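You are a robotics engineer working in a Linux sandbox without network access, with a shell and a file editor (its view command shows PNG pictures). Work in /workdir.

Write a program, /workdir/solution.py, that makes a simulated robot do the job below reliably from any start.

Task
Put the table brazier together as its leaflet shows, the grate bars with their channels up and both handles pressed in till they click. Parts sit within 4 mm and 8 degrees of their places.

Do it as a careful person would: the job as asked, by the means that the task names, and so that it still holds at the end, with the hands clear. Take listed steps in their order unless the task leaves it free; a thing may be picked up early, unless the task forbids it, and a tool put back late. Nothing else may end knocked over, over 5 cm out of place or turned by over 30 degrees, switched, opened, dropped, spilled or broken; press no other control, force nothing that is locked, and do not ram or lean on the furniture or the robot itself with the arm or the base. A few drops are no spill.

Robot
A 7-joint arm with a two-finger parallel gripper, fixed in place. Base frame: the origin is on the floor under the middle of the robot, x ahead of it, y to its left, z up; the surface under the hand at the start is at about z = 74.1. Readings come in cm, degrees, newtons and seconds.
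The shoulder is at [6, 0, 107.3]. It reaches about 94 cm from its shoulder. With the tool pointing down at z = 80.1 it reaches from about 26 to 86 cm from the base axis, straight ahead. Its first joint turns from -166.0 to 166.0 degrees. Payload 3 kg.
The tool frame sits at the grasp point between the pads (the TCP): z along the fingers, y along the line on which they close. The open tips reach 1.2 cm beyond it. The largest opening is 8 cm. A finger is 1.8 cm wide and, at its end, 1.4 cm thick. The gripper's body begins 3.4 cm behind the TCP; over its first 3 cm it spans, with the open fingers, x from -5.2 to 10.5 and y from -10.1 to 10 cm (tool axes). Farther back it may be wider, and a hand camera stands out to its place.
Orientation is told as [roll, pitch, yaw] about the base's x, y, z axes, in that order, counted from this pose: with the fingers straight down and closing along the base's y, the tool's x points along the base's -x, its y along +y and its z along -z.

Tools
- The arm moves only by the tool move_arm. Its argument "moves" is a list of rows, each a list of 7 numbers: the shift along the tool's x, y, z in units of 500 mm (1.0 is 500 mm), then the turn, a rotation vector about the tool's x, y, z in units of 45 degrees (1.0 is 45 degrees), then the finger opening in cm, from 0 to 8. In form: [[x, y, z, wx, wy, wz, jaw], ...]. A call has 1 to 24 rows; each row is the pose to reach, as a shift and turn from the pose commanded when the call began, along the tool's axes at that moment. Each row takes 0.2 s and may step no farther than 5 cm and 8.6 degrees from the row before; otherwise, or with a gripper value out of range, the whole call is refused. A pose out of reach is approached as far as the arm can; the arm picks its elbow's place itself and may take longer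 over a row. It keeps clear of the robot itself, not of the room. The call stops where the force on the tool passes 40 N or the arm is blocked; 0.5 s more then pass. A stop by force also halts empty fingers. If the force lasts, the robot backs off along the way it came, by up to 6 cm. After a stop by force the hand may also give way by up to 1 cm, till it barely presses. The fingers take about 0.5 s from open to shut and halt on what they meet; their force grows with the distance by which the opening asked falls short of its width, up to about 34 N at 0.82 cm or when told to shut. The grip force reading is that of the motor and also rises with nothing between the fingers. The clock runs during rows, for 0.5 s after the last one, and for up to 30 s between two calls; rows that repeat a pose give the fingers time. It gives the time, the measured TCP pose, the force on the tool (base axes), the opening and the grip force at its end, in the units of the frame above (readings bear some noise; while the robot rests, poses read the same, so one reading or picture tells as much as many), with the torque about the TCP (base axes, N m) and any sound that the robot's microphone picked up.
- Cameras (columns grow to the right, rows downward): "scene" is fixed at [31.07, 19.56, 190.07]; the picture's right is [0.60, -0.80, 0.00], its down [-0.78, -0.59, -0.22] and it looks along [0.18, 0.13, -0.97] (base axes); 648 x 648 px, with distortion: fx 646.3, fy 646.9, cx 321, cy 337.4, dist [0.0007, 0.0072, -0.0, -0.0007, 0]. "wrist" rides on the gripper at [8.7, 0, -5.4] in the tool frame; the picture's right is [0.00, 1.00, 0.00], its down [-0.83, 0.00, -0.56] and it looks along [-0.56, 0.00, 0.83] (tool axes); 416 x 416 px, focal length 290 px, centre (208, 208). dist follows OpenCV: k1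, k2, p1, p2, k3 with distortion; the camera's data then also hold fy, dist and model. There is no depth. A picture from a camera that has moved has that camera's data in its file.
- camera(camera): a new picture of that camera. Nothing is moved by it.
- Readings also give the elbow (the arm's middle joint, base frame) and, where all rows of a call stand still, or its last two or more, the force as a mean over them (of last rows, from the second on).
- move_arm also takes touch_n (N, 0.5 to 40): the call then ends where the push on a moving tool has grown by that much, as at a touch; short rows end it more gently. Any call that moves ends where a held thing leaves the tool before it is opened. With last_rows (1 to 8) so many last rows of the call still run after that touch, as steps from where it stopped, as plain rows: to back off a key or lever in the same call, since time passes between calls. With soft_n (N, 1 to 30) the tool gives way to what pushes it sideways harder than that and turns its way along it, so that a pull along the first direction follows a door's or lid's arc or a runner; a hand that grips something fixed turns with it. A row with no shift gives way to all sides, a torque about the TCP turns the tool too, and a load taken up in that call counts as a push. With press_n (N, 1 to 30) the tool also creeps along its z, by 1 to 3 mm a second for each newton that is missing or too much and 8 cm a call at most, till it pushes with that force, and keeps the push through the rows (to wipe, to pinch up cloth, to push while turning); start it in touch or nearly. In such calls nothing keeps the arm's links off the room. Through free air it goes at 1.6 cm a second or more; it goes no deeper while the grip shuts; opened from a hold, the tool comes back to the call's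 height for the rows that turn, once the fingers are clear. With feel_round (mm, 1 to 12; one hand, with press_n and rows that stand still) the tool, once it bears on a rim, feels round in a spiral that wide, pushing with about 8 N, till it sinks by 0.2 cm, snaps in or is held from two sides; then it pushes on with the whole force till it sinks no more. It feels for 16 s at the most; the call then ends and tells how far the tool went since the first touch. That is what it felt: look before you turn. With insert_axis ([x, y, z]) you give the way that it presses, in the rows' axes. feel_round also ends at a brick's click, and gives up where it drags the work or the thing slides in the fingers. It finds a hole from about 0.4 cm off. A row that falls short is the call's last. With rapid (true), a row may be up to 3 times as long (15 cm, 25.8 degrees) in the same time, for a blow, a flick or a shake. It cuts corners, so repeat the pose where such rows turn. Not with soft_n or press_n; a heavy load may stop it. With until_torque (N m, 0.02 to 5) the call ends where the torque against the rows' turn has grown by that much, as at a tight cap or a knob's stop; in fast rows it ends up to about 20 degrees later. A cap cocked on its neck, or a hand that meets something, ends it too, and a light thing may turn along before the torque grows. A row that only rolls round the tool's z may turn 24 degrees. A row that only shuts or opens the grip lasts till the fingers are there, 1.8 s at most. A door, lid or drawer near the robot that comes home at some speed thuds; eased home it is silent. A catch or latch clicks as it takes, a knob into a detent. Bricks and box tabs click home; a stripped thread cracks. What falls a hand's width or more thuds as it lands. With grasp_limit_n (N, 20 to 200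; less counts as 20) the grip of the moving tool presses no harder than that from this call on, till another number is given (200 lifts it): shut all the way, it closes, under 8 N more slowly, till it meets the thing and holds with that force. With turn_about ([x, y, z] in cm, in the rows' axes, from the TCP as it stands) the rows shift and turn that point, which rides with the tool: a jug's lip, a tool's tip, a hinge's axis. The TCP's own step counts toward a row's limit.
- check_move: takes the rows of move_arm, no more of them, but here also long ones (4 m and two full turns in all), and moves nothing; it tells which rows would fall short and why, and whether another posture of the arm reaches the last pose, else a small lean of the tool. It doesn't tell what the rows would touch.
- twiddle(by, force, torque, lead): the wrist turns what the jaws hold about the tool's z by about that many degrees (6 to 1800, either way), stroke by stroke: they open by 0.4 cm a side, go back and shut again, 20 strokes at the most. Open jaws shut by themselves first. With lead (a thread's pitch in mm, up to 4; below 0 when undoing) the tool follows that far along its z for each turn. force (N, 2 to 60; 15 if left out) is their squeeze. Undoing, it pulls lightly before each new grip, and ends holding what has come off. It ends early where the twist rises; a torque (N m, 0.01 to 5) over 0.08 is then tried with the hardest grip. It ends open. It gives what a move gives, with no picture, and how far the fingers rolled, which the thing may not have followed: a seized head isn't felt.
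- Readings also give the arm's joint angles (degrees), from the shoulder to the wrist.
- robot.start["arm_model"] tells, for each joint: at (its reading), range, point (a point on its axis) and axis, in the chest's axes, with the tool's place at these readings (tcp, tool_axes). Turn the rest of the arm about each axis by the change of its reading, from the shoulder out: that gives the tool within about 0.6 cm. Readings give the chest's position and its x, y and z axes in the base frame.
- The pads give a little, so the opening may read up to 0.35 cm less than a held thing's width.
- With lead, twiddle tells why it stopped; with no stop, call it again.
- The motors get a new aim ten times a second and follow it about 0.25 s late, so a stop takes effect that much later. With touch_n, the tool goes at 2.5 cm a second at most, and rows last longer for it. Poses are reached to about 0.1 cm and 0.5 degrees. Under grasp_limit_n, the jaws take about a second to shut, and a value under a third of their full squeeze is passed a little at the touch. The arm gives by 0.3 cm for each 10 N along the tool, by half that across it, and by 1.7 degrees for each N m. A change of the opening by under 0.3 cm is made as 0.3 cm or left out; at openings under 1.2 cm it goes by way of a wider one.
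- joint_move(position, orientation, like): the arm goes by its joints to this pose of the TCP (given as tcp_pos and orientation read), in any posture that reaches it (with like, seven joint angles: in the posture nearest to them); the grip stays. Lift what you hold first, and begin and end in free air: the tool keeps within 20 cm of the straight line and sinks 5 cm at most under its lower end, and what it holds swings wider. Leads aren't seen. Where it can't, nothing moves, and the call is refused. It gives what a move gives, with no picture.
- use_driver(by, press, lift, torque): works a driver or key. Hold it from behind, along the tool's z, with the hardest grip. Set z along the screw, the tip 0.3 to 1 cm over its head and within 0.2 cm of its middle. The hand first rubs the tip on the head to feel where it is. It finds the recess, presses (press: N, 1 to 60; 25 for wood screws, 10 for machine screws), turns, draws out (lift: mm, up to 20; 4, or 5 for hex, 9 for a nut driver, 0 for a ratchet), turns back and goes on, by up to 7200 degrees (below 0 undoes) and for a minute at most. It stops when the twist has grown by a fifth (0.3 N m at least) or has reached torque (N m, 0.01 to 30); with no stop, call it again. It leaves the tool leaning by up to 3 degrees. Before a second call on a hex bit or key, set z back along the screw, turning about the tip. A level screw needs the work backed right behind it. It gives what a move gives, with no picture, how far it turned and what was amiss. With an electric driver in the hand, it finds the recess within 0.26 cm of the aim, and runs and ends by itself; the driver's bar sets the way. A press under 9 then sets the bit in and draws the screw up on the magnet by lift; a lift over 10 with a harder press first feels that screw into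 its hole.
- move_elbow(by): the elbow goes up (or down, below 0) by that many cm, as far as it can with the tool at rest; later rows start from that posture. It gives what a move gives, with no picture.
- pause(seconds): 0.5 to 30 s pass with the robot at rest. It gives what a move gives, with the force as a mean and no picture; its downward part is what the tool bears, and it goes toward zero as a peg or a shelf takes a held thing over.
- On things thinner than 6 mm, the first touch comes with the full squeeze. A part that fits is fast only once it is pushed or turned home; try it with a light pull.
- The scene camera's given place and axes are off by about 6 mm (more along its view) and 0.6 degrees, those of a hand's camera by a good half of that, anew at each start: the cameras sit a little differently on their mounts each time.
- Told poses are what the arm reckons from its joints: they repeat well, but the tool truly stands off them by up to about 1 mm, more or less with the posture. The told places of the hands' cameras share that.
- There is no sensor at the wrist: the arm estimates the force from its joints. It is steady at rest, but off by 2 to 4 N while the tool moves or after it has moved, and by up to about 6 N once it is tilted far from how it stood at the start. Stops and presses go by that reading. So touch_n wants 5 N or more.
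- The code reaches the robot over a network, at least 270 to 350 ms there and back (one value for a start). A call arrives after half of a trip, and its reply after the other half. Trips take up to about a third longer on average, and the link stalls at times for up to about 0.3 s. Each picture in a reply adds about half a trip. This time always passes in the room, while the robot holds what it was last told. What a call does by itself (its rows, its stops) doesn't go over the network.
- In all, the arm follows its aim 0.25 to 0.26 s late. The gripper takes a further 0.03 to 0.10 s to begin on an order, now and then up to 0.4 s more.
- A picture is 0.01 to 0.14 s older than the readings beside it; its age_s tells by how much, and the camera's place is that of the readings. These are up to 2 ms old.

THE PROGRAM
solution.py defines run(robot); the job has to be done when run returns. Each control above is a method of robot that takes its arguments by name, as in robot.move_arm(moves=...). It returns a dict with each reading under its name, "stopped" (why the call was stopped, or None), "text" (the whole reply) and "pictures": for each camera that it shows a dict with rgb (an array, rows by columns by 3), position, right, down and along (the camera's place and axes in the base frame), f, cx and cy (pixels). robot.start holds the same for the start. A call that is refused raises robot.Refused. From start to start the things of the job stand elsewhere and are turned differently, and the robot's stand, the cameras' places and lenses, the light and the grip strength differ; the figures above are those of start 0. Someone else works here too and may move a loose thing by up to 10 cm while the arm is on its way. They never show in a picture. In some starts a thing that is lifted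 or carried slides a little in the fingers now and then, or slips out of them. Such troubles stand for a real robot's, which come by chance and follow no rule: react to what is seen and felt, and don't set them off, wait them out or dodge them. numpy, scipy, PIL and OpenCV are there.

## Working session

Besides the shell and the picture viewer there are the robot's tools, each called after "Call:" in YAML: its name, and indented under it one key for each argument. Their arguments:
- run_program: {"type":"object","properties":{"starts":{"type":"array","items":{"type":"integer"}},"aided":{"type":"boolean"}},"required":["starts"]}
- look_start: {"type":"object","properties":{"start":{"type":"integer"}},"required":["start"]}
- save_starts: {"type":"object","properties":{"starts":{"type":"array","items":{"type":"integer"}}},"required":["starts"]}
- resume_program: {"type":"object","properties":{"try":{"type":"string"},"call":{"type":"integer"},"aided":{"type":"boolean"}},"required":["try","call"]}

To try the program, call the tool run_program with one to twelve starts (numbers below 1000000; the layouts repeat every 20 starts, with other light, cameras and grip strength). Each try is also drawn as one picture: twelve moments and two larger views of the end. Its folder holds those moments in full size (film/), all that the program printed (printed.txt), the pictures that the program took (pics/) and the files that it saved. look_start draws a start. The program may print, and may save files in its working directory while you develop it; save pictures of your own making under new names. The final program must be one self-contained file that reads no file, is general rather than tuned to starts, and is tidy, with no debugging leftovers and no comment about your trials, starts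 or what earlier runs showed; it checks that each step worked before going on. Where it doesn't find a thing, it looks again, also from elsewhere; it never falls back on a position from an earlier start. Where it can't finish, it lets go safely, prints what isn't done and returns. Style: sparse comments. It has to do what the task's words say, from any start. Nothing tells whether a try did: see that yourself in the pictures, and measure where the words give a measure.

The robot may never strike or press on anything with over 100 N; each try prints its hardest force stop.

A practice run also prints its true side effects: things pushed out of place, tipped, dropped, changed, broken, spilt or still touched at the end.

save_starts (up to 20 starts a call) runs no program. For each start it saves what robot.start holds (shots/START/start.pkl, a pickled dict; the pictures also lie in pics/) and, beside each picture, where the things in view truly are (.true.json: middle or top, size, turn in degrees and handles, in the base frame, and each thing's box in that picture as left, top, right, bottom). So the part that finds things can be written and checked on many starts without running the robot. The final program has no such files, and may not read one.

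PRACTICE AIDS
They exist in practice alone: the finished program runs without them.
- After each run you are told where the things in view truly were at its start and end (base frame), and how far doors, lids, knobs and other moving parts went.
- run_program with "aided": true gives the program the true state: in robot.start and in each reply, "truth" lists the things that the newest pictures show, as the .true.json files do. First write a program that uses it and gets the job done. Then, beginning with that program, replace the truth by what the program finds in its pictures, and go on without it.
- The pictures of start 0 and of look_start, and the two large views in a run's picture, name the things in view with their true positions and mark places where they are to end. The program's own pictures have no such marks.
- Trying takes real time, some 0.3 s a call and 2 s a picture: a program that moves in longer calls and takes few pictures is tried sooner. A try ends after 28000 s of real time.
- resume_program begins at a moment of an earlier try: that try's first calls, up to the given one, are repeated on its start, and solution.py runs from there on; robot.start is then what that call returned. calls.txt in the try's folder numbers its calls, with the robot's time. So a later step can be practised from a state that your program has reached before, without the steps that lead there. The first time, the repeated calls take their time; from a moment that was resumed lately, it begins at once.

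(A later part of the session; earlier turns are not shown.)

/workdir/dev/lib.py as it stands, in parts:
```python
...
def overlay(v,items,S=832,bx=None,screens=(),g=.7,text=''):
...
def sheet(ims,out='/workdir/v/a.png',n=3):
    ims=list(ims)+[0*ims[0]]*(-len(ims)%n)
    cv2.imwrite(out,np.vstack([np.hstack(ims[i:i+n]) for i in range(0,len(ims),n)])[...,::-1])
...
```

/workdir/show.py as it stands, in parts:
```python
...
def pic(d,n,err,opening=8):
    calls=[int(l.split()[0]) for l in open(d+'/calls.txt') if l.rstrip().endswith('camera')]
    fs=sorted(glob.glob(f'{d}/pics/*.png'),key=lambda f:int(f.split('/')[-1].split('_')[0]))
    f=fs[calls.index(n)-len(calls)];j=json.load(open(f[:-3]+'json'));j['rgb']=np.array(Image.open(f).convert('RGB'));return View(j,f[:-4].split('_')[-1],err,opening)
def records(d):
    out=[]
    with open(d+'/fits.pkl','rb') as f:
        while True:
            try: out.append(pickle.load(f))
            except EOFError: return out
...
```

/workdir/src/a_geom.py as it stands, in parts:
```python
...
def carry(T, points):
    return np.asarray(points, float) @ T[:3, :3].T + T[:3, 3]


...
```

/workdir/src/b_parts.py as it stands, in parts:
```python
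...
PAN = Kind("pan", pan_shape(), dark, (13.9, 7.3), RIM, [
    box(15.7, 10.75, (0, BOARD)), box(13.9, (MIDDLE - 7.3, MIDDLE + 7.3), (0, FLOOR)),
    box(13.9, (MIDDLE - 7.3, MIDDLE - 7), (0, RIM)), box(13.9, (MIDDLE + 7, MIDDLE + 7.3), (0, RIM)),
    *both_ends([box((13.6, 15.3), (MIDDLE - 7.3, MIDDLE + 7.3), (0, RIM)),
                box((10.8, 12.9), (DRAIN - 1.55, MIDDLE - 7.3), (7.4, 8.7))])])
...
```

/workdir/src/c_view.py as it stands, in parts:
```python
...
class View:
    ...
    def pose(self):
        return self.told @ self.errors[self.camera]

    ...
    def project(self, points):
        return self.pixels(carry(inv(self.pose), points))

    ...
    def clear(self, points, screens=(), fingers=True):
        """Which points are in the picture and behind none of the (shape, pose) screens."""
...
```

```bash
cd /workdir && cat src/g_job.py; cat build.py dev/log.py lg.sh
```

```text
# ---------------------------------------------------------------- the job

KIT = {BRICK: 4, POT: 1, GUTTER: 1, COMB: 2, BAR: 9, HANDLE: 2}
STANDING = {BAR: 2.1}


class Job:
    def __init__(self, robot):
        self.robot, self.arm = robot, Arm(robot)
        self.errors = {"scene": np.eye(4), "wrist": np.eye(4)}
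        self.places = places()
        self.bench = self.held = self.hold = self.last_seen = None

    # -- looking

    def look(self):
        picture = self.robot.camera(camera="wrist")["pictures"]["wrist"]
        return View(picture, "wrist", self.errors, self.arm.opening)

    def look_from(self, pose):
        if self.bench:
            self.travel(self.within_reach(pose), 8)
        else:
            self.arm.follow(pose, jaw=8)
        return self.look()

    def within_reach(self, pose):
        for _ in range(40):
            if stretch(pose) > REACH - 1.5:
                pose = shift(*unit(SHOULDER[:2] - pose[:2, 3])) @ pose
            elif min(self.bench.room(pose, 8)) < 1 and pose[2, 3] < self.bench.frame[2, 3] + CEILING - 1:
                pose = above(pose, 1)
            else:
                break
        return pose

    def overview(self, heading, offsets=(30, 0, -30)):
        side = 1 if azimuth(self.arm.pose[:3, 3]) > heading else -1
        headings = [heading + side * a for a in offsets]
        targets = [carry(level([*SHOULDER[:2], BENCH_GUESS], a), [55, 0, 0]) for a in headings]
        return [self.look_from(looking(target, a, 28, 50)) for target, a in zip(targets, headings)]

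    def prepare(self):
        scene = View(self.robot.start["pictures"]["scene"], "scene", self.errors)
        heading = azimuth(seen_spot(scene, BENCH_GUESS))
        for offsets in ((30, 0, -30), (-45, -15, 15, 45), (70, 55, -55, -70)):
            wide = self.overview(heading, offsets)
            find_fingers(wide)
            quality, pan = find_pan(wide, BENCH_GUESS)
            log("pan", quality, untwist(pan))  #dev
            if quality > 0.38:
                break
        else:
            raise Mishap("the pan was not found")
        self.bench = Bench(pan, find_leaflets(wide, pan))
        side = np.sign(carry(inv(pan), self.arm.pose[:3, 3])[0])
        stations = [((32 * side, -8, 0), 0, 10, 30), ((7 * side, 0, 7), 0, 25, 22), ((7, 0, 7), -65, 25, 22),
                    ((0, -17, 0), 0, 12, 30), ((-7 * side, 0, 7), 0, 25, 22), ((-32 * side, -8, 0), 0, 10, 30),
                    ((-30 * side, -7, 0), 90, 20, 30), ((-7, 0, 7), 90, 35, 22), ((7, 0, 7), 90, 5, 22),
                    ((30 * side, -7, 0), 90, 20, 30)]
        close, survey = [], []
        for target, yaw, slant, distance in stations:
            view = self.look_from(looking(carry(pan, target), yaw_of(pan) + 90 + yaw, slant, distance))
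            (close if target[2] else survey).append(view)
        standing = [1, 1, 1, 0.01, 0.01, 2]
        pan = fit(PAN, pan, wide + close, standing, spreads=(5, 3))
        pan = calibrate(PAN, pan, wide + close, standing, [0.5] * 6)
        log("calibrated", untwist(self.errors["wrist"]), untwist(pan), support(PAN, pan, close))  #dev
        self.bench = Bench(pan, find_leaflets(wide, pan))
        self.take_stock(KIT, wide + survey)
        self.bench.rails = [Part(RAILS, p.pose) for p in self.bench.parts if p.kind is BAR]

    def take_stock(self, kinds, views):
        """Adds the parts of these kinds that the pictures show and that aren't known yet."""
        bench, found = self.bench, []

        def wanted(T):
            beside = (abs((inv(bench.pan.pose) @ T)[:2, 3]) > (15.7, 11.5)).any()
            return beside and bench.before_leaflets(T[:3, 3]) > 1

        for kind in kinds:
            frame = above(bench.frame, STANDING.get(kind, TRAY))
            screens = [(PAN.shape, bench.pan.pose)]
            found += [(q, kind, T) for q, T in find_parts(kind, views, frame, KIT[kind], screens, wanted)]
        for quality, kind, T in sorted(found, key=lambda f: -f[0]):
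            taken = any(max(overlap(kind, T, p.kind, p.pose), overlap(p.kind, p.pose, kind, T)) > 0.3
                        for p in bench.parts)
            if quality > 0.22 and not taken and sum(p.kind is kind for p in bench.parts) < KIT[kind]:
                bench.parts.append(Part(kind, T))
                log("stock", kind.name, quality, untwist(inv(bench.frame) @ T)[:3], tilt_of(T))  #dev

    def lose(self, part):
        self.bench.parts.remove(part)
        self.last_seen = part.pose[:3, 3]
        raise Mishap(f"the {part.kind.name} is not where it was")

    def loose(self, kind):
        parts = [p for p in self.bench.parts if p.kind is kind and not p.place]
        return sorted(parts, key=lambda p: np.linalg.norm(p.pose[:2, 3] - SHOULDER[:2]))

    def seek(self, kind):
        """Looks for a missing part, first round where it was last seen, then all over the bench."""
        frame = self.bench.frame
        spots = list(carry(frame, [[32, -8, 0], [0, -17, 0], [-32, -8, 0]]))
        if self.last_seen is not None:
            spots.sort(key=lambda s: np.linalg.norm(s - self.last_seen))
            spots.insert(0, np.r_[self.last_seen[:2], frame[2, 3]])
        views = []
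        for spot in spots:
            views += [self.look_from(looking(spot, yaw_of(frame) + yaw, slant, 30))
                      for yaw, slant in ((90, 15), (180, 20))]
            self.take_stock([kind], views)
            if sum(p.kind is kind for p in self.bench.parts) == KIT[kind]:
                return

    def refit(self, part, views, sigma=(1, 1, 0.5, 5, 3, 3)):
        screens = self.bench.screens(part)
        before = part.pose  #dev
        T = search(part.kind, part.pose, views, grid((0.8, 0.1), (0.4, 0.05), (0.2, 0.1)), 3, screens)
        part.pose = fit(part.kind, T, views, sigma, screens, (4, 2.5, 1.5, 1))
        quality = support(part.kind, part.pose, views[-1:], screens)
        log_fit("refit", part, before, views, screens)  #dev
        return quality

    # -- moving

    def travel(self, target, jaw=None):
        """Goes to the target no higher than it takes to clear everything."""
        arm, bench = self.arm, self.bench
        jaw = arm.jaw if jaw is None else jaw
        openings = {arm.opening} if self.held or abs(jaw - arm.opening) < 0.5 else {arm.opening, jaw}
        top = bench.frame[2, 3] + CEILING

        def free(T):
            gaps = [min(bench.room(T, opening, self.held)) for opening in openings]
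            if self.held:
                gaps.append(bench.distances(carry(T @ self.hold, self.held.kind.shape.points), self.held).min())
            return min(gaps) > 1.0

        change = untwist(inv(arm.aim) @ target)
        shares = np.linspace(0, 1, int(np.linalg.norm(change[:3]) / 2 + np.linalg.norm(change[3:]) / 10) + 3)
        for height in [*np.arange(min(arm.aim[2, 3], target[2, 3]), top, 1.5), top]:
            start, end = (above(T, max(0, height - T[2, 3])) for T in (arm.aim, target))
            if all(free(T) for T in between(start, end, shares)):
                break
        start = above(start, min(0, top - start[2, 3]))
        if jaw != arm.jaw and start[2, 3] > arm.aim[2, 3]:
            arm.follow(start)
        way = [T for T, other in ((start, arm.aim), (end, target)) if abs(T[2, 3] - other[2, 3]) > 0.2]
        arm.follow(*way, target, jaw=jaw)

    # -- taking

    def pick(self, part, goal):
        arm, bench, kind = self.arm, self.bench, part.kind
        cost, grip = bench.plan(part, goal)
        if grip is None:
            raise Mishap(f"no way to take the {kind.name}")
        tool, opening, way = bench.easiest(bench.picks(part, grip), part)[1]
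        log("plan", cost, untwist(grip @ DOWN), "lean", tilt_of(tool @ DOWN), "wrist", wrist_turn(tool), stretch(tool), opening, np.array(bench.room(tool, opening, part)))  #dev
        heading = level(part.pose[:3, 3], yaw_of(tool @ DOWN))
        aside = -4 * np.sign(heading[:2, 1] @ heading[:2, 3])
        views = [self.look_from(heading @ shift(min(0, 6 - kind.half[0]), aside, kind.height + 8) @ DOWN)]
        if self.refit(part, views) < 0.3:
            self.lose(part)
        clear = kind.height - HANDLING[kind].tip + 0.5
        for again in (True, False):
            found = bench.easiest(bench.picks(part, grip), part)[1]
            if found is None:
                raise Mishap(f"no way to take the {kind.name}")
            tool, opening, way = found
            if again:
                self.travel(shift(*(clear + 1.5) * way) @ tool, max(opening, 4))
                views.append(self.look())
                if self.refit(part, views) < 0.3:
                    self.lose(part)
        near = shift(*clear * way) @ tool
        if abs(untwist(inv(arm.aim) @ near)[3:]).max() > 8:
            self.travel(above(near, 1.5))
        arm.follow(near, jaw=opening)
        if arm.feel(tool, 2.0, 7) and arm.pose[2, 3] > tool[2, 3] + 0.25:
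            arm.follow(near)
            raise Mishap(f"a finger met something beside the {kind.name}")
        arm.grip(0)
        if abs(arm.opening - 0.1 - 2 * kind.half[1]) > 0.35:
            arm.grip(opening)
            arm.follow(near)
            raise Mishap(f"the {kind.name} is not properly between the fingers")
        self.held, self.hold = part, self.squared(kind, inv(arm.pose) @ part.pose)
        arm.follow(above(arm.aim, 3), pace=1.0)
        if abs(self.hold[1, 2]) > 0.06:
            self.check_hold()

    @staticmethod
    def squared(kind, hold):
        """A part's pose in the tool's frame once the pads lie flat on it, its x away from the camera."""
        waist = GRIP if kind is HANDLE else (inv(hold)[2, 3] - 1.2 + kind.height) / 2
        x, _, z = carry(hold, [0, 0, waist])
        up = (DOWN @ hold)[:3, 2]
        roll = -np.degrees(np.arcsin(up[1]))
        return shift(x, 0, z) @ DOWN @ turn(y=np.degrees(np.arctan2(up[0], up[2]))) @ turn(x=roll) @ shift(z=-waist)

    # -- putting

    def check_hold(self):
        """Finds how the part sits in the fingers."""
        part, kind, view = self.held, self.held.kind, self.look()
        before = view.tool @ self.hold
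        waist = GRIP if kind is HANDLE else (inv(self.hold)[2, 3] - 1.2 + kind.height) / 2
        askew = np.degrees(np.arcsin(self.hold[1, 2]))
        sigma = [0.5, 0.05, 0.1, 3, 3, 0.3]
        fits = [fit(kind, before @ rolled(roll, waist), [view], sigma, (), (6, 4, 2.5, 1.5))
                for roll in np.linspace(0, askew, int(abs(askew) / 4) + 1)]
        part.pose = max(fits, key=lambda T: support(kind, T, [view]))
        log_fit("hold", part, before, [view], ())  #dev
        self.hold = inv(view.tool) @ part.pose
        return view

    def check_pan(self, view):
        pan = self.bench.pan
        screens = self.bench.screens(pan)
        before = pan.pose  #dev
        pan.pose = fit(PAN, pan.pose, [view], [0.03, 0.03, 0.001, 0.001, 0.001, 0.05], screens, (2, 1.3))
        log_fit("pan", pan, before, [view], screens)  #dev

    def put(self, place):
        arm, bench, part = self.arm, self.bench, self.held
        kind, depth = part.kind, HANDLING[part.kind].depth
        goal = bench.pan.pose @ place.pose
        found = bench.easiest(bench.puts(part, goal, inv(self.hold)), part)[1]
        if found is None:
            raise Mishap(f"no way to set down the {kind.name}")
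        seat = inv(bench.pan.pose) @ found[0] @ self.hold
        log("put", untwist(inv(place.pose) @ seat), np.array(bench.room(*found[:2], part)), stretch(found[0]), wrist_turn(found[0]))  #dev
        self.travel(above(found[0], depth + 1.2))
        for nudge in ((0, 0), (0.12, 0), (-0.12, 0), (0, 0.12), (0, -0.12)):
            self.check_pan(self.check_hold())
            tool = bench.pan.pose @ seat @ shift(*nudge) @ inv(self.hold)
            near = above(tool, depth + 0.3)
            arm.follow(above(near, 0.4))
            arm.follow(near)
            arm.feel(above(tool, -0.2), 1.2, 6)
            high = arm.pose[2, 3] - tool[2, 3]
            log("seated", high, arm.force)  #dev
            if high < (1.5 if kind is HANDLE else 0.3):
                break
            arm.follow(above(near, 0.5), pace=1.0)
        else:
            raise Mishap(f"the {kind.name} does not go in")
        part.pose, self.held = bench.pan.pose @ place.pose, None
        arm.send([above(arm.pose, 0.03)])
        arm.grip(2 * kind.half[1] + {BAR: 0.15, BRICK: 0.25}.get(kind, 0.4))
        arm.follow(above(arm.aim, 2.5), pace=0.6)

    def check_place(self, part, place):
        kind, goal = part.kind, self.bench.pan.pose @ place.pose
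        heading = level(goal[:3, 3], yaw_of(self.arm.aim @ DOWN))
        aside = -3 * np.sign(heading[:2, 1] @ heading[:2, 3]) * (kind in (COMB, HANDLE))
        view = self.look_from(heading @ shift(min(0, 7 - kind.half[0]), aside, kind.height + 6) @ DOWN)
        quality = self.refit(part, [view], (1, 1, 0.3, 5, 3, 3))
        off = untwist(inv(goal) @ part.pose)
        log("placed", place.name, quality, off)  #dev
        part.place = place

    def press(self, part):
        arm = self.arm
        tool = level(carry(part.pose, [0, 0, HANDLE.height + 1.2]), yaw_of(arm.aim @ DOWN)) @ DOWN
        self.travel(above(tool, 2), 0.0)
        arm.feel(above(tool, -1), 1.2, 6)
        for _ in range(10):
            arm.send([above(arm.aim, -0.1), above(arm.aim, -0.2)], press_n=30)
            log(arm.reading["text"])  #dev
            if arm.force[2] > 27:
                break
        arm.follow(above(tool, 3), pace=1.0)

    def fill(self, place):
        bench, kind = self.bench, place.kind
        log("=====", place.name)  #dev
        for _ in range(4):
            try:
                if sum(p.kind is kind for p in bench.parts) < KIT[kind]:
                    self.seek(kind)
                part = self.loose(kind)[0]
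                self.pick(part, bench.pan.pose @ place.pose)
            except Mishap as mishap:
                log("MISHAP", mishap)  #dev
                if self.held:
                    raise
                continue
            self.put(place)
            if kind is HANDLE:
                self.press(part)
            self.check_place(part, place)
            return
        raise Mishap("failed")


def run(robot):
    robot = Spy(robot)  #dev
    job = Job(robot)
    if not restore(job):  #dev
        job.prepare()
    for place in job.places:
        if not any(p.place is place for p in job.bench.parts):
            save_state(job)  #dev
            job.fill(place)
            log_truth(job)  #dev
import glob,sys,re
# build.py dev|final [extra files...]
mode=sys.argv[1]
text=''.join(open(f).read() for f in sorted(glob.glob('/workdir/src/*.py')))
if mode=='final': text=''.join(l for l in text.splitlines(True) if not l.rstrip().endswith('#dev'))
else:
    text+=open('/workdir/dev/log.py').read()
    for f in sys.argv[2:]:
        if ':' in f:
            import pickle,base64
            d,n=f.split(':');fh=open(glob.glob('/workdir/runs/'+d)[0]+'/states.pkl','rb');S=[]
            while True:
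                try: S.append(pickle.load(fh))
                except EOFError: break
            st=[s for s in S if s['n']<=int(n)][-1];print('resume at call',st['n'],'placed',sum(p[2] is not None for p in st['parts']))
            text+='RESUME=%r\n'%base64.b64encode(pickle.dumps(st))
        else: text+=open(f).read()
compile(text,'s','exec')
open('/workdir/solution.py','w').write(text);print(len(text.splitlines()),'lines')


import pickle, time
np.set_printoptions(precision=2, suppress=True, linewidth=220)
def log(*a):
    with open("log.txt", "a") as f:
        print(*[round(float(x), 2) if isinstance(x, (float, np.floating)) else x for x in a], file=f)
def log_move(arm, n, miss, options):
    r = arm.reading
    extra = {k: r[k] for k in r if k not in ("text", "time", "tcp_pos", "orientation", "force", "torque", "opening", "grip_force", "joint angles", "elbow", "chest position", "chest axes", "mean force", "truth", "pictures", "stopped") and "joints allow" not in k}
    log("   mv#%d t%.1f n%d" % (SPY["spy"].n, r["time"], n), np.array(r["tcp_pos"]), np.array(r["orientation"]), "miss", miss, "F", arm.force.round(1), "M", np.array(r["torque"]), "jaw", arm.jaw, r["opening"], r["grip_force"], "q", np.array(r["joint angles"]).round().astype(int), "el", round(r["elbow"][2]), options or "", (r["stopped"] or "")[:70], str({k: v for k, v in extra.items() if not k.startswith("stopped in")} or ""))
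SPY = {}
class Spy:
    def __init__(s, robot):
        s.r = robot; s.start = robot.start; s.Refused = robot.Refused; s.n = 0; s.truth = robot.start.get("truth"); SPY["spy"] = s; s.last = None
    def __getattr__(s, name):
        def call(**k):
            s.n += 1
            r = getattr(s.r, name)(**k)
            if r.get("truth"): s.truth = r["truth"]
            for c, p in (r.get("pictures") or {}).items(): SPY[tuple(np.round(p["position"], 2))] = s.n
            return r
        return call
def number(v): return SPY.get(tuple(np.round(v.told[:3, 3], 2)), 0)
def log_fit(tag, part, before, views, screens):
    spy = SPY["spy"]; c = carry(part.pose, [0, 0, part.kind.height / 2])
    tr = [t for t in spy.truth or [] if part.kind.name.split()[-1] in t["name"]]
    t = min(tr, key=lambda t: np.linalg.norm(c - t["centre"])) if tr else None
    log(" #%d" % spy.n, tag, part.kind.name, "moved", untwist(inv(before) @ part.pose), "support", np.array([support(part.kind, part.pose, [v], screens) for v in views]),
        *(("err", part.pose[:3, :3].T @ (c - t["centre"]), "tilt", tilt_of(part.pose), t["tilt"]) if t else ()))
    with open("fits.pkl", "ab") as f:
        names = {id(k.shape): k.name for k in (PAN, *KIT)}
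        pickle.dump(dict(n=spy.n, tag=tag, kind=part.kind.name, before=before, pose=part.pose, views=[(number(v), v.opening) for v in views], errors=dict(views[0].errors), screens=[(names[id(s)], T) for s, T in screens], truth=t), f)
def log_truth(job):
    tr = SPY["spy"].truth
    if tr:
        P = inv(job.bench.pan.pose)
        log("TRUTH", *["%s%s t%d" % (t["name"].split()[-1], carry(P, t["centre"]), t["tilt"]) for t in tr if abs(carry(P, t["centre"])[0]) < 16 and abs(carry(P, t["centre"])[1]) < 11])
RESUME = None
def save_state(job):
    b = job.bench
    with open("states.pkl", "ab") as f:
        pickle.dump(dict(n=SPY["spy"].n, errors=job.errors, frame=b.frame, pan=b.pan.pose, leaflets=b.leaflets, rails=[(p.kind.name, p.pose) for p in b.rails], jaw=job.arm.jaw, last_seen=job.last_seen,
                         parts=[(p.kind.name, p.pose, p.place and p.place.name) for p in b.parts]), f)
def restore(job):
    if not RESUME: return False
    import base64
    st = pickle.loads(base64.b64decode(RESUME)); K = {k.name: k for k in globals().values() if isinstance(k, Kind)}
    SPY["spy"].n = st["n"]; job.errors.update(st["errors"]); b = job.bench = Bench(st["frame"], st["leaflets"]); b.pan.pose = st["pan"]
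    b.rails = [Part(K[n], T) for n, T in st["rails"]]; job.arm.jaw = st["jaw"]; job.last_seen = st["last_seen"]
    for n, T, place in st["parts"]:
        b.parts.append(Part(K[n], T)); b.parts[-1].place = next((p for p in job.places if p.name == place), None)
    return True
#!/bin/bash
# lg.sh run from to [m]
f=$(ls -d /workdir/runs/$1)/log.txt
if [ -z "$4" ]; then sed -n "/===== $2/,/===== $3/p" $f | grep -v "mv#\|cand\| pan pan\|TRUTH" | sed 's/  */ /g; s/\[ /[/g' | cut -c1-150
else sed -n "/===== $2/,/===== $3/p" $f | grep -v "cand\|TRUTH" | sed 's/ q \[.*el [0-9]*//; s/  */ /g; s/\[ /[/g; s/the force on the tool changed by as much as was ask.*/touch/' | cut -c1-220; fi
```

```bash
cd /workdir && ls runs && ./lg.sh 011_start2 "comb 1" x m | head -60
```

```text
002_start2
003_start2
004_start2
005_start2
007_start25
007_start7
008_start0
008_start10
008_start21
008_start34
008_start36
008_start37
008_start6
008_start9
009_start7
010_start7
011_start2
011_start25
===== comb 1
plan 1.81 [-1.5 0. 3.25 0. -0. 0. ] lean 4.0 wrist 29.75 34.43 1.79 [1.18 0.67]
 mv#150 t289.8 n6 [43.38 8.16 86.43] [0.1 0. 94.6] miss [0.01 0.05 -0.04 -0.1 0. -0.41] F [0.3 -0.8 -1.3] M [0.03 0.08 0.02] jaw 8.0 8.01 0.0 
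 #151 refit comb moved [0.01 -0.01 0.01 -0.06 0.05 0.06] support [0.77] err [0.06 0.03 0.08] tilt 0.53 0
 mv#152 t292.1 n4 [46.47 14.41 81.53] [-8.1 0. 94.1] miss [0.01 -0.04 0.05 0.1 -0.01 0.15] F [-1.2 -0.7 0.1] M [0.13 -0.06 0.06] jaw 4.0 4.0 0.1 
 #153 refit comb moved [-0.04 0.04 0.05 0.27 0.14 -0.02] support [0.75 0.72] err [0.03 0.06 0.13] tilt 0.32 0
 mv#154 t294.6 n4 [46.85 14.34 80.19] [-4.1 0.1 94.3] miss [0.08 -0.07 -0.03 0.1 -0.08 -0.06] F [-1.3 -1.7 -1.2] M [0.22 0. 0.06] jaw 1.79 1.8 0.1 
 mv#155 t296.5 n5 [46.92 14.43 78.25] [-4.1 0.1 94.3] miss [-0. -0.01 0.01 0.1 -0.08 -0.06] F [-1.6 0. -0.8] M [-0.02 -0.1 0.01] jaw 1.79 1.8 0.1 {'touch_n': 7} 
 mv#156 t298.0 n2 [46.86 14.44 78.28] [-4. 0.1 94.2] miss [-0.02 0.05 -0.03 -0.05 -0.03 0.07] F [-2.8 0. -0.3] M [-0.24 -0.03 -0.13] jaw 0.0 0.49 33.0 
 mv#157 t299.9 n5 [46.89 14.47 81.25] [-4.1 0.1 94.3] miss [-0.04 -0. 0.02 0.08 -0.02 -0.07] F [-1.7 0. -3.1] M [0.04 -0.02 0.02] jaw 0.0 0.49 32.9 
 #158 hold comb moved [0.04 -0.1 -0.03 -2.13 0.01 0.08] support [0.8] err [-0.01 0.05 0.07] tilt 2.52 4
put [0. -0. -0. -0. -0. 180.] [0.78 5.38] 61.82 37.14
 mv#159 t304.0 n13 [74.83 18.29 88.86] [-1.3 0.1 97.2] miss [-0.02 -0.02 0.09 -0.31 0.18 -0.19] F [-1.3 0.7 -5. ] M [-0.14 -0.09 0.1 ] jaw 0.0 0.49 32.8 
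 #160 hold comb moved [-0.01 0.02 0. -0.02 0.13 -0.11] support [0.36] err [0.03 0.05 0.04] tilt 0.43 1
 #160 pan pan moved [0.01 0.06 0. -0. 0. 0.06] support [0.54] err [-0.04 -0.03 -0.06] tilt 0.0 0
 mv#161 t305.7 n1 [75. 18.24 88.4 ] [-1.4 -0.2 97.1] miss [0.05 -0.1 0.05 -0.19 0.01 0.08] F [-1.1 0.9 -4.4] M [-0.1 -0.04 0. ] jaw 0.0 0.49 32.7 
 mv#162 t306.8 n1 [74.87 18.22 88. ] [-1.4 -0.2 97.1] miss [0.06 0.03 0.05 -0.19 0.01 0.08] F [-2. -0.3 -4.3] M [-0.06 -0.09 -0.05] jaw 0.0 0.49 32.8 
 mv#163 t308.8 n10 [74.89 18.2 87.25] [-1.4 -0.2 97. ] miss [0.07 -0.03 -1.6 -0.19 0.02 0.18] F [-3.3 1. -3.5] M [-0.13 -0.32 0.1 ] jaw 0.0 0.49 32.9 {'touch_n': 6} stopped in row 6: touch
seated 1.4 [-3.3 1. -3.5]
 mv#164 t310.5 n4 [74.91 18.35 88.53] [-1.8 0. 97.1] miss [-0.07 -0.03 0.02 0.21 0.22 0.07] F [-2.2 0.7 -3.5] M [-0.12 -0.18 0.02] jaw 0.0 0.49 33.6 
 #165 hold comb moved [0. -0.01 0. 0.57 0.01 0.15] support [0.3] err [-0.04 0.06 0.04] tilt 0.33 2
 #165 pan pan moved [0. -0.02 0. 0. 0. 0.03] support [0.56] err [-0.04 -0.05 -0.06] tilt 0.0 0
 mv#166 t312.2 n1 [74.79 18.35 88.42] [-2.4 -0.4 97. ] miss [0.03 0.02 0.03 0.24 -0.17 0.06] F [-2.5 1.4 -3.3] M [-0.2 -0.19 0.05] jaw 0.0 0.49 32.5 
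 mv#167 t313.3 n1 [74.81 18.4 88.09] [-2.4 -0.4 97. ] miss [-0.01 -0. -0.04 0.24 -0.17 0.06] F [-3.4 0.9 -2.4] M [-0.19 -0.18 -0.01] jaw 0.0 0.49 33.2 
 mv#168 t315.5 n11 [74.81 18.43 87.21] [-2.4 -0.3 97. ] miss [-0.05 -0.06 -1.56 0.24 -0.07 0.06] F [-2.8 -0.1 -3. ] M [-0.06 -0.22 -0.06] jaw 0.0 0.49 32.5 {'touch_n': 6} stopped in row 7: touch
seated 1.36 [-2.8 -0.1 -3. ]
 mv#169 t317.2 n4 [74.84 18.35 88.54] [-1.9 -0.3 97.3] miss [0.04 -0.03 0.01 -0.26 -0.08 -0.24] F [-2.3 0.1 -5.7] M [-0.08 -0.24 0.07] jaw 0.0 0.49 33.0 
 #170 hold comb moved [0. 0.01 -0. 0.15 0.03 0.03] support [0.32] err [-0.03 0.06 0.07] tilt 0.34 2
 #170 pan pan moved [-0.01 -0.01 0. 0. -0. 0.01] support [0.55] err [-0.05 -0.06 -0.06] tilt 0.0 0
 mv#171 t318.9 n1 [74.8 18.13 88.42] [-2.2 -0.2 97.3] miss [0.02 0.04 0.03 -0.11 0.04 -0.27] F [-1.8 -0.2 -5.2] M [-0.12 -0.16 -0.05] jaw 0.0 0.49 33.1 
 mv#172 t319.9 n1 [74.85 18.17 88.05] [-2.4 0. 96.8] miss [-0.01 -0.01 0. 0.09 0.26 0.22] F [-1.4 0. -4.9] M [-0.14 -0.04 0.11] jaw 0.0 0.49 33.1 
 mv#173 t322.0 n10 [74.84 18.19 87.23] [-2.3 -0.1 96.8] miss [-0.04 -0.07 -1.58 -0.01 0.16 0.23] F [-0.2 0.2 -3.4] M [-0.11 0.02 0.03] jaw 0.0 0.49 33.1 {'touch_n': 6} stopped in row 6: touch
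seated 1.38 [-0.2 0.2 -3.4]
 mv#174 t323.8 n4 [74.86 18.15 88.49] [-2.4 -0.4 97.4] miss [0.01 -0.02 0.06 0.09 -0.16 -0.36] F [0.3 0.2 -5.6] M [-0.17 0.12 0.05] jaw 0.0 0.49 33.0 
 #175 hold comb moved [0.01 -0.01 0.01 -0.06 -0.18 0.06] support [0.32] err [-0.03 -0. 0.09] tilt 0.4 2
 #175 pan pan moved [0.03 0.02 0. -0. 0. 0. ] support [0.59] err [-0.02 -0.04 -0.06] tilt 0.0 0
 mv#176 t325.5 n1 [74.76 18.24 88.42] [-2. 0. 97.] miss [0. -0.04 0.03 -0.24 0.07 -0.02] F [-0.1 0. -3.6] M [-0.04 0.01 0.04] jaw 0.0 0.49 33.1 
 mv#177 t326.6 n1 [74.74 18.26 88.04] [-2.3 0. 97. ] miss [-0.02 -0.02 0.01 0.06 0.07 -0.02] F [-1.2 0.8 -3.5] M [-0.12 -0.05 -0.04] jaw 0.0 0.49 33.1 
 mv#178 t328.8 n10 [74.65 18.27 87.03] [-2.3 0. 97.1] miss [-0.04 0.01 -1.39 0.06 0.07 -0.12] F [0.4 0.2 -3.6] M [-0.08 0.19 0.12] jaw 0.0 0.49 32.3 {'touch_n': 6} stopped in row 7: touch
seated 1.18 [0.4 0.2 -3.6]
 mv#179 t330.4 n4 [74.75 18.19 88.54] [-2.3 0.1 97. ] miss [0.05 -0.03 0.01 0.06 0.17 -0.03] F [-0.4 0.6 -5.6] M [-0.18 0.12 -0.01] jaw 0.0 0.49 32.6 
 #180 hold comb moved [0. 0.01 -0. 0.06 -0.02 0. ] support [0.3] err [-0.03 0.01 0.04] tilt 0.1 2
 #180 pan pan moved [-0. -0.02 0. 0. 0. -0. ] support [0.55] err [-0.02 -0.06 -0.06] tilt 0.0 0
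 mv#181 t332.1 n1 [74.98 18.2 88.42] [-2.4 -0.4 97. ] miss [0.07 -0.03 0.03 0.1 -0.35 -0.01] F [-0.8 -0.2 -5. ] M [-0.09 -0.02 0.08] jaw 0.0 0.49 33.0 
 mv#182 t333.2 n1 [75. 18.25 88.1 ] [-2.4 -0.3 97. ] miss [0.02 -0.06 -0.05 0.1 -0.25 -0.01] F [-1.4 -0.2 -4. ] M [-0.06 -0.1 0.06] jaw 0.0 0.49 33.1 
 mv#183 t335.3 n11 [74.99 18.32 87.26] [-2.3 -0.2 97. ] miss [-0.05 -0.12 -1.61 -0. -0.15 -0.02] F [-1.8 -0.1 -2.5] M [0.01 -0.01 0.04] jaw 0.0 0.49 33.3 {'touch_n': 6} stopped in row 6: touch
seated 1.41 [-1.8 -0.1 -2.5]
 mv#184 t337.0 n4 [74.91 18.17 88.59] [-2.4 -0.2 97. ] miss [0.09 0.04 -0.04 0.1 -0.15 -0.02] F [-1. 1.1 -4.6] M [-0.27 0.04 0.03] jaw 0.0 0.49 32.8 
```

```bash
cd /workdir && ./lg.sh 011_start25 "firebrick 4" x m | head -40; cat show.py dev/lib.py; ls runs/011_start2 runs/011_start2/film
```

```text
===== firebrick 4
plan 1.31 [0. 0. 2.2 0. -0. 0. ] lean 4.04 wrist 60.26 68.14 5.66 [1.1 5.26]
 mv#83 t165.8 n16 [71.11 -34.58 84.64] [0.1 0. 78.1] miss [0.03 0.08 0.04 -0.1 -0. 0.03] F [0.7 -0.2 1. ] M [0. 0.13 -0.12] jaw 8.0 7.98 0.0 
 #84 refit firebrick moved [0.07 0.08 -0.03 0.45 -0.63 0.37] support [0.73] err [-28.2 -12.4 -4.97] tilt 0.12 0
 mv#85 t167.9 n4 [74.83 -35.27 79.94] [-3.8 0.1 78.5] miss [0.01 -0.05 -0.11 -0.2 0.14 -0. ] F [0.3 -1.2 1.4] M [0.21 0.06 -0.1 ] jaw 5.67 5.66 0.0 
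 #86 refit firebrick moved [0.01 -0.01 0.02 0.1 -0.09 0.01] support [0.71 0.82] err [-28.2 -12.42 -4.88] tilt 0.13 0
 mv#87 t170.1 n4 [74.88 -35.29 78.34] [-4. -0.4 78.5] miss [0.02 0.02 0.01 0. -0.27 0.04] F [-0.7 -1.6 1.1] M [0.23 -0.05 0.05] jaw 5.67 5.66 0.1 
 mv#88 t171.7 n4 [75.04 -35.32 76.85] [-4.4 -0.1 78.6] miss [0.02 -0.04 0.01 0.4 0.02 -0.08] F [-0.7 -0.6 0.9] M [0.16 -0.09 -0.02] jaw 5.67 5.66 0.1 {'touch_n': 7} 
 mv#89 t173.1 n2 [75.04 -35.32 76.84] [-4.4 -0.1 78.6] miss [0.01 -0.02 0.02 0.2 0.01 -0.04] F [-0.4 -0.6 0.9] M [0.25 -0.11 -0.06] jaw 0.0 4.41 26.3 
 mv#90 t174.8 n6 [75.07 -35.36 79.76] [-4.4 0. 78.6] miss [0.04 -0.04 0.09 0.1 0.1 -0.03] F [-0.2 -2.3 0.2] M [0.3 0.01 -0.2 ] jaw 0.0 0.0 21.2 stopped in row 6: the held thing left the tool; the commanded pose is 
MISHAP a move was stopped: stopped in row 6: the held thing left the tool; the commanded pose is now the measured one
exec(open('/workdir/dev/lib.py').read())
from PIL import Image
K={k.name:k for k in (PAN,*KIT)}
def pic(d,n,err,opening=8):
    calls=[int(l.split()[0]) for l in open(d+'/calls.txt') if l.rstrip().endswith('camera')]
    fs=sorted(glob.glob(f'{d}/pics/*.png'),key=lambda f:int(f.split('/')[-1].split('_')[0]))
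    f=fs[calls.index(n)-len(calls)];j=json.load(open(f[:-3]+'json'));j['rgb']=np.array(Image.open(f).convert('RGB'));return View(j,f[:-4].split('_')[-1],err,opening)
def records(d):
    out=[]
    with open(d+'/fits.pkl','rb') as f:
        while True:
            try: out.append(pickle.load(f))
            except EOFError: return out
def unpack(d,r): return K[r['kind']],[pic(d,n,r['errors'],o) for n,o in r['views']],[(K[n].shape,T) for n,T in r['screens']]
if __name__=='__main__':
    ims=[]
    for a in sys.argv[1:]:
        if '_' in a: d=glob.glob('/workdir/runs/'+a)[0];R=records(d);continue
        rs=[r for r in R if r['n']==int(a)]
        if not rs: ims.append(overlay(pic(d,int(a),R[0]['errors']),[],416,text=a));continue
        k,vs,sc=unpack(d,rs[-1])
        ims.append(overlay(vs[-1],[(K[r['kind']].shape,r['pose'],(0,255,0) if r['tag']!='pan' else (255,0,255)) for r in rs],416,text=a))
    sheet(ims,n=min(3,len(ims)))
import glob,pickle,json,sys,time
for f in sorted(glob.glob('/workdir/src/*.py')): exec(compile(open(f).read(),f,'exec'))
np.set_printoptions(precision=2,suppress=True,linewidth=200)
def truth(s):
    seen={}
    for c in('scene','wrist'):
        for t in json.load(open(f'/workdir/shots/{s}/pics/000_{c}.true.json'))['things']: seen[(t['name'],tuple(t['centre']))]=t
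    return list(seen.values())
def overlay(v,items,S=832,bx=None,screens=(),g=.7,text=''):
    x0,y0,w=bx or (0,0,v.size[0]);k=S/w
    im=cv2.resize((255*(v.rgb[y0:y0+w,x0:x0+w]/255.)**g).astype(np.uint8),(S,S),interpolation=cv2.INTER_CUBIC)
    for it in items:
        e=Edges(v,it[0],it[1],[s for s in screens if s[1] is not it[1]])
        if len(e):
            for p in e.trace(it[1])[1]: cv2.circle(im,tuple(int(x) for x in ((p+.5-[x0,y0])*k-.5)*16),14,it[2] if len(it)>2 else (0,255,0),-1,cv2.LINE_AA,4)
    cv2.putText(im,text,(4,16),0,.55,(255,255,0),2)
    return im
def sheet(ims,out='/workdir/v/a.png',n=3):
    ims=list(ims)+[0*ims[0]]*(-len(ims)%n)
    cv2.imwrite(out,np.vstack([np.hstack(ims[i:i+n]) for i in range(0,len(ims),n)])[...,::-1])
def log(*a): print(*[round(float(x), 2) if isinstance(x, (float, np.floating)) else x for x in a])
def load(d):
    st,pics=pickle.load(open(f'/workdir/{d}/pics.pkl','rb'));err={'scene':np.eye(4),'wrist':np.eye(4)};V={};tr={}
    for tag,cam,p,o,t in pics:
        V.setdefault(tag,[]).append(View(p,cam,err,o))
        for x in t or []: tr[(x['name'],tuple(x['centre']))]=x
    return st,V,err,list(tr.values())
runs/011_start2:
calls.txt
film
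film.png
fits.pkl
log.txt
pics
printed.txt
solution.py
states.pkl

runs/011_start2/film:
00_0s.png
01_23s.png
02_42s.png
03_84s.png
04_104s.png
05_125s.png
06_140s.png
07_171s.png
08_206s.png
09_244s.png
10_290s.png
11_337s.png
```

```bash
cd /workdir && python3 show.py 011_start2 153 158 160 165 175 180 && ls start0/pics v | head -40; tail -5 runs/011_start2/printed.txt
```

```text
start0/pics:
000_scene.json
000_scene.png
000_wrist.json
000_wrist.png

v:
a.png
b.png
m0.png
m12.png
m18.png
m6.png
    self.put(place)
    ~~~~~~~~^^^^^^^
  File "solution.py", line 1186, in put
    raise Mishap(f"the {kind.name} does not go in")
<run_path>.Mishap: the comb does not go in
```

View /workdir/v/a.png

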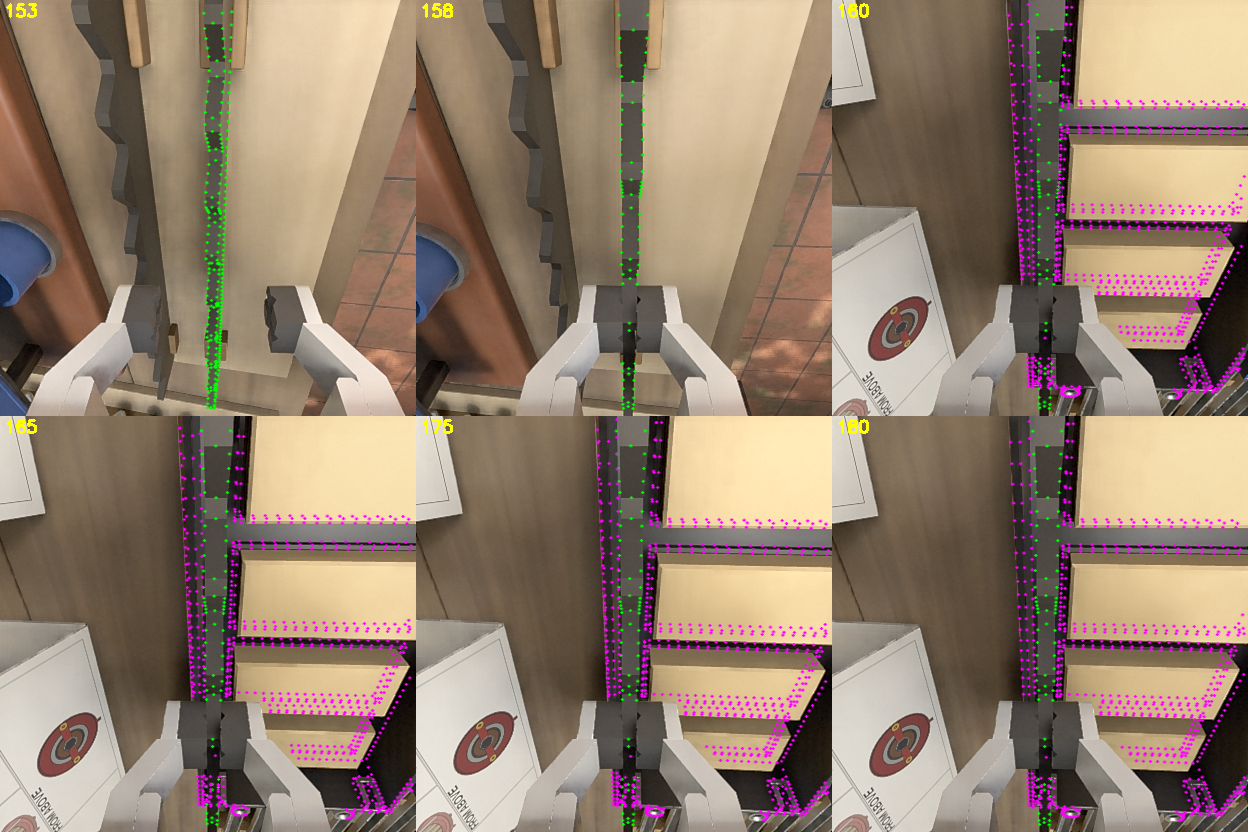

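View /workdir/runs/011_start2/film.png

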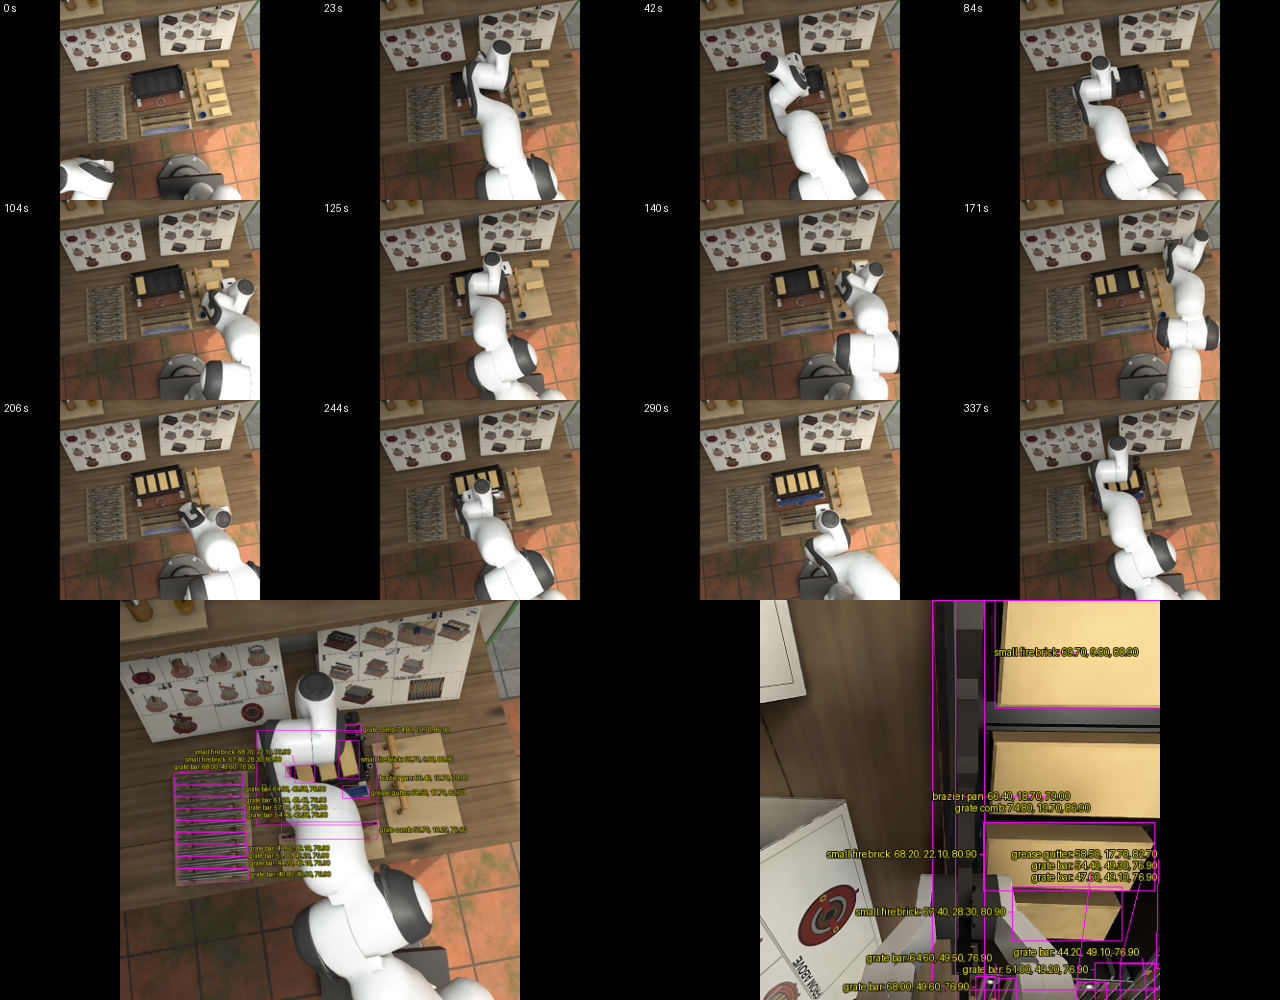

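```bash
cd /workdir && grep camera runs/011_start2/calls.txt | head -14 | tr '\n' ';' ; cat > t13.py <<'E'
import sys;sys.argv=sys.argv[:1]
src=open('show.py').read().split("if __name__")[0];exec(src)
d='/workdir/runs/011_start2';R=records(d);r=[x for x in R if x['n']==160 and x['tag']=='pan'][0];P=r['pose'];err=r['errors']
calls=[int(l.split()[0]) for l in open(d+'/calls.txt') if l.rstrip().endswith('camera')]
ims=[];c=[]
for n in calls:
    v=pic(d,n,err)
    for sx in(-1,1):
        p=carry(P,[[13.2*sx,8.39,9.3]])
        if v.clear(p)[0]: c.append((np.linalg.norm(p[0]-v.pose[:3,3]),n,sx,v,v.project(p)[0]))
for dist,n,sx,v,u in sorted(c,key=lambda c:c[0])[:6]:
    w=int(1500/dist);bx=(int(np.clip(u[0]-w/2,0,416-w)),int(np.clip(u[1]-w/2,0,416-w)),w)
    ims+=[overlay(v,[],330,bx,g=.5,text=f'{n} {sx} {dist:.0f}'),overlay(v,[(PAN.shape,P)],330,bx,g=.5)]
sheet(ims,n=4)
E
python3 t13.py
```

```text
2 2.9 s camera;4 5.7 s camera;6 8.6 s camera;8 16.3 s camera;10 19.3 s camera;12 22.9 s camera;14 26.5 s camera;16 29.1 s camera;18 32.3 s camera;20 36.5 s camera;22 39.6 s camera;24 42.2 s camera;26 45.4 s camera;28 69.0 s camera;
```

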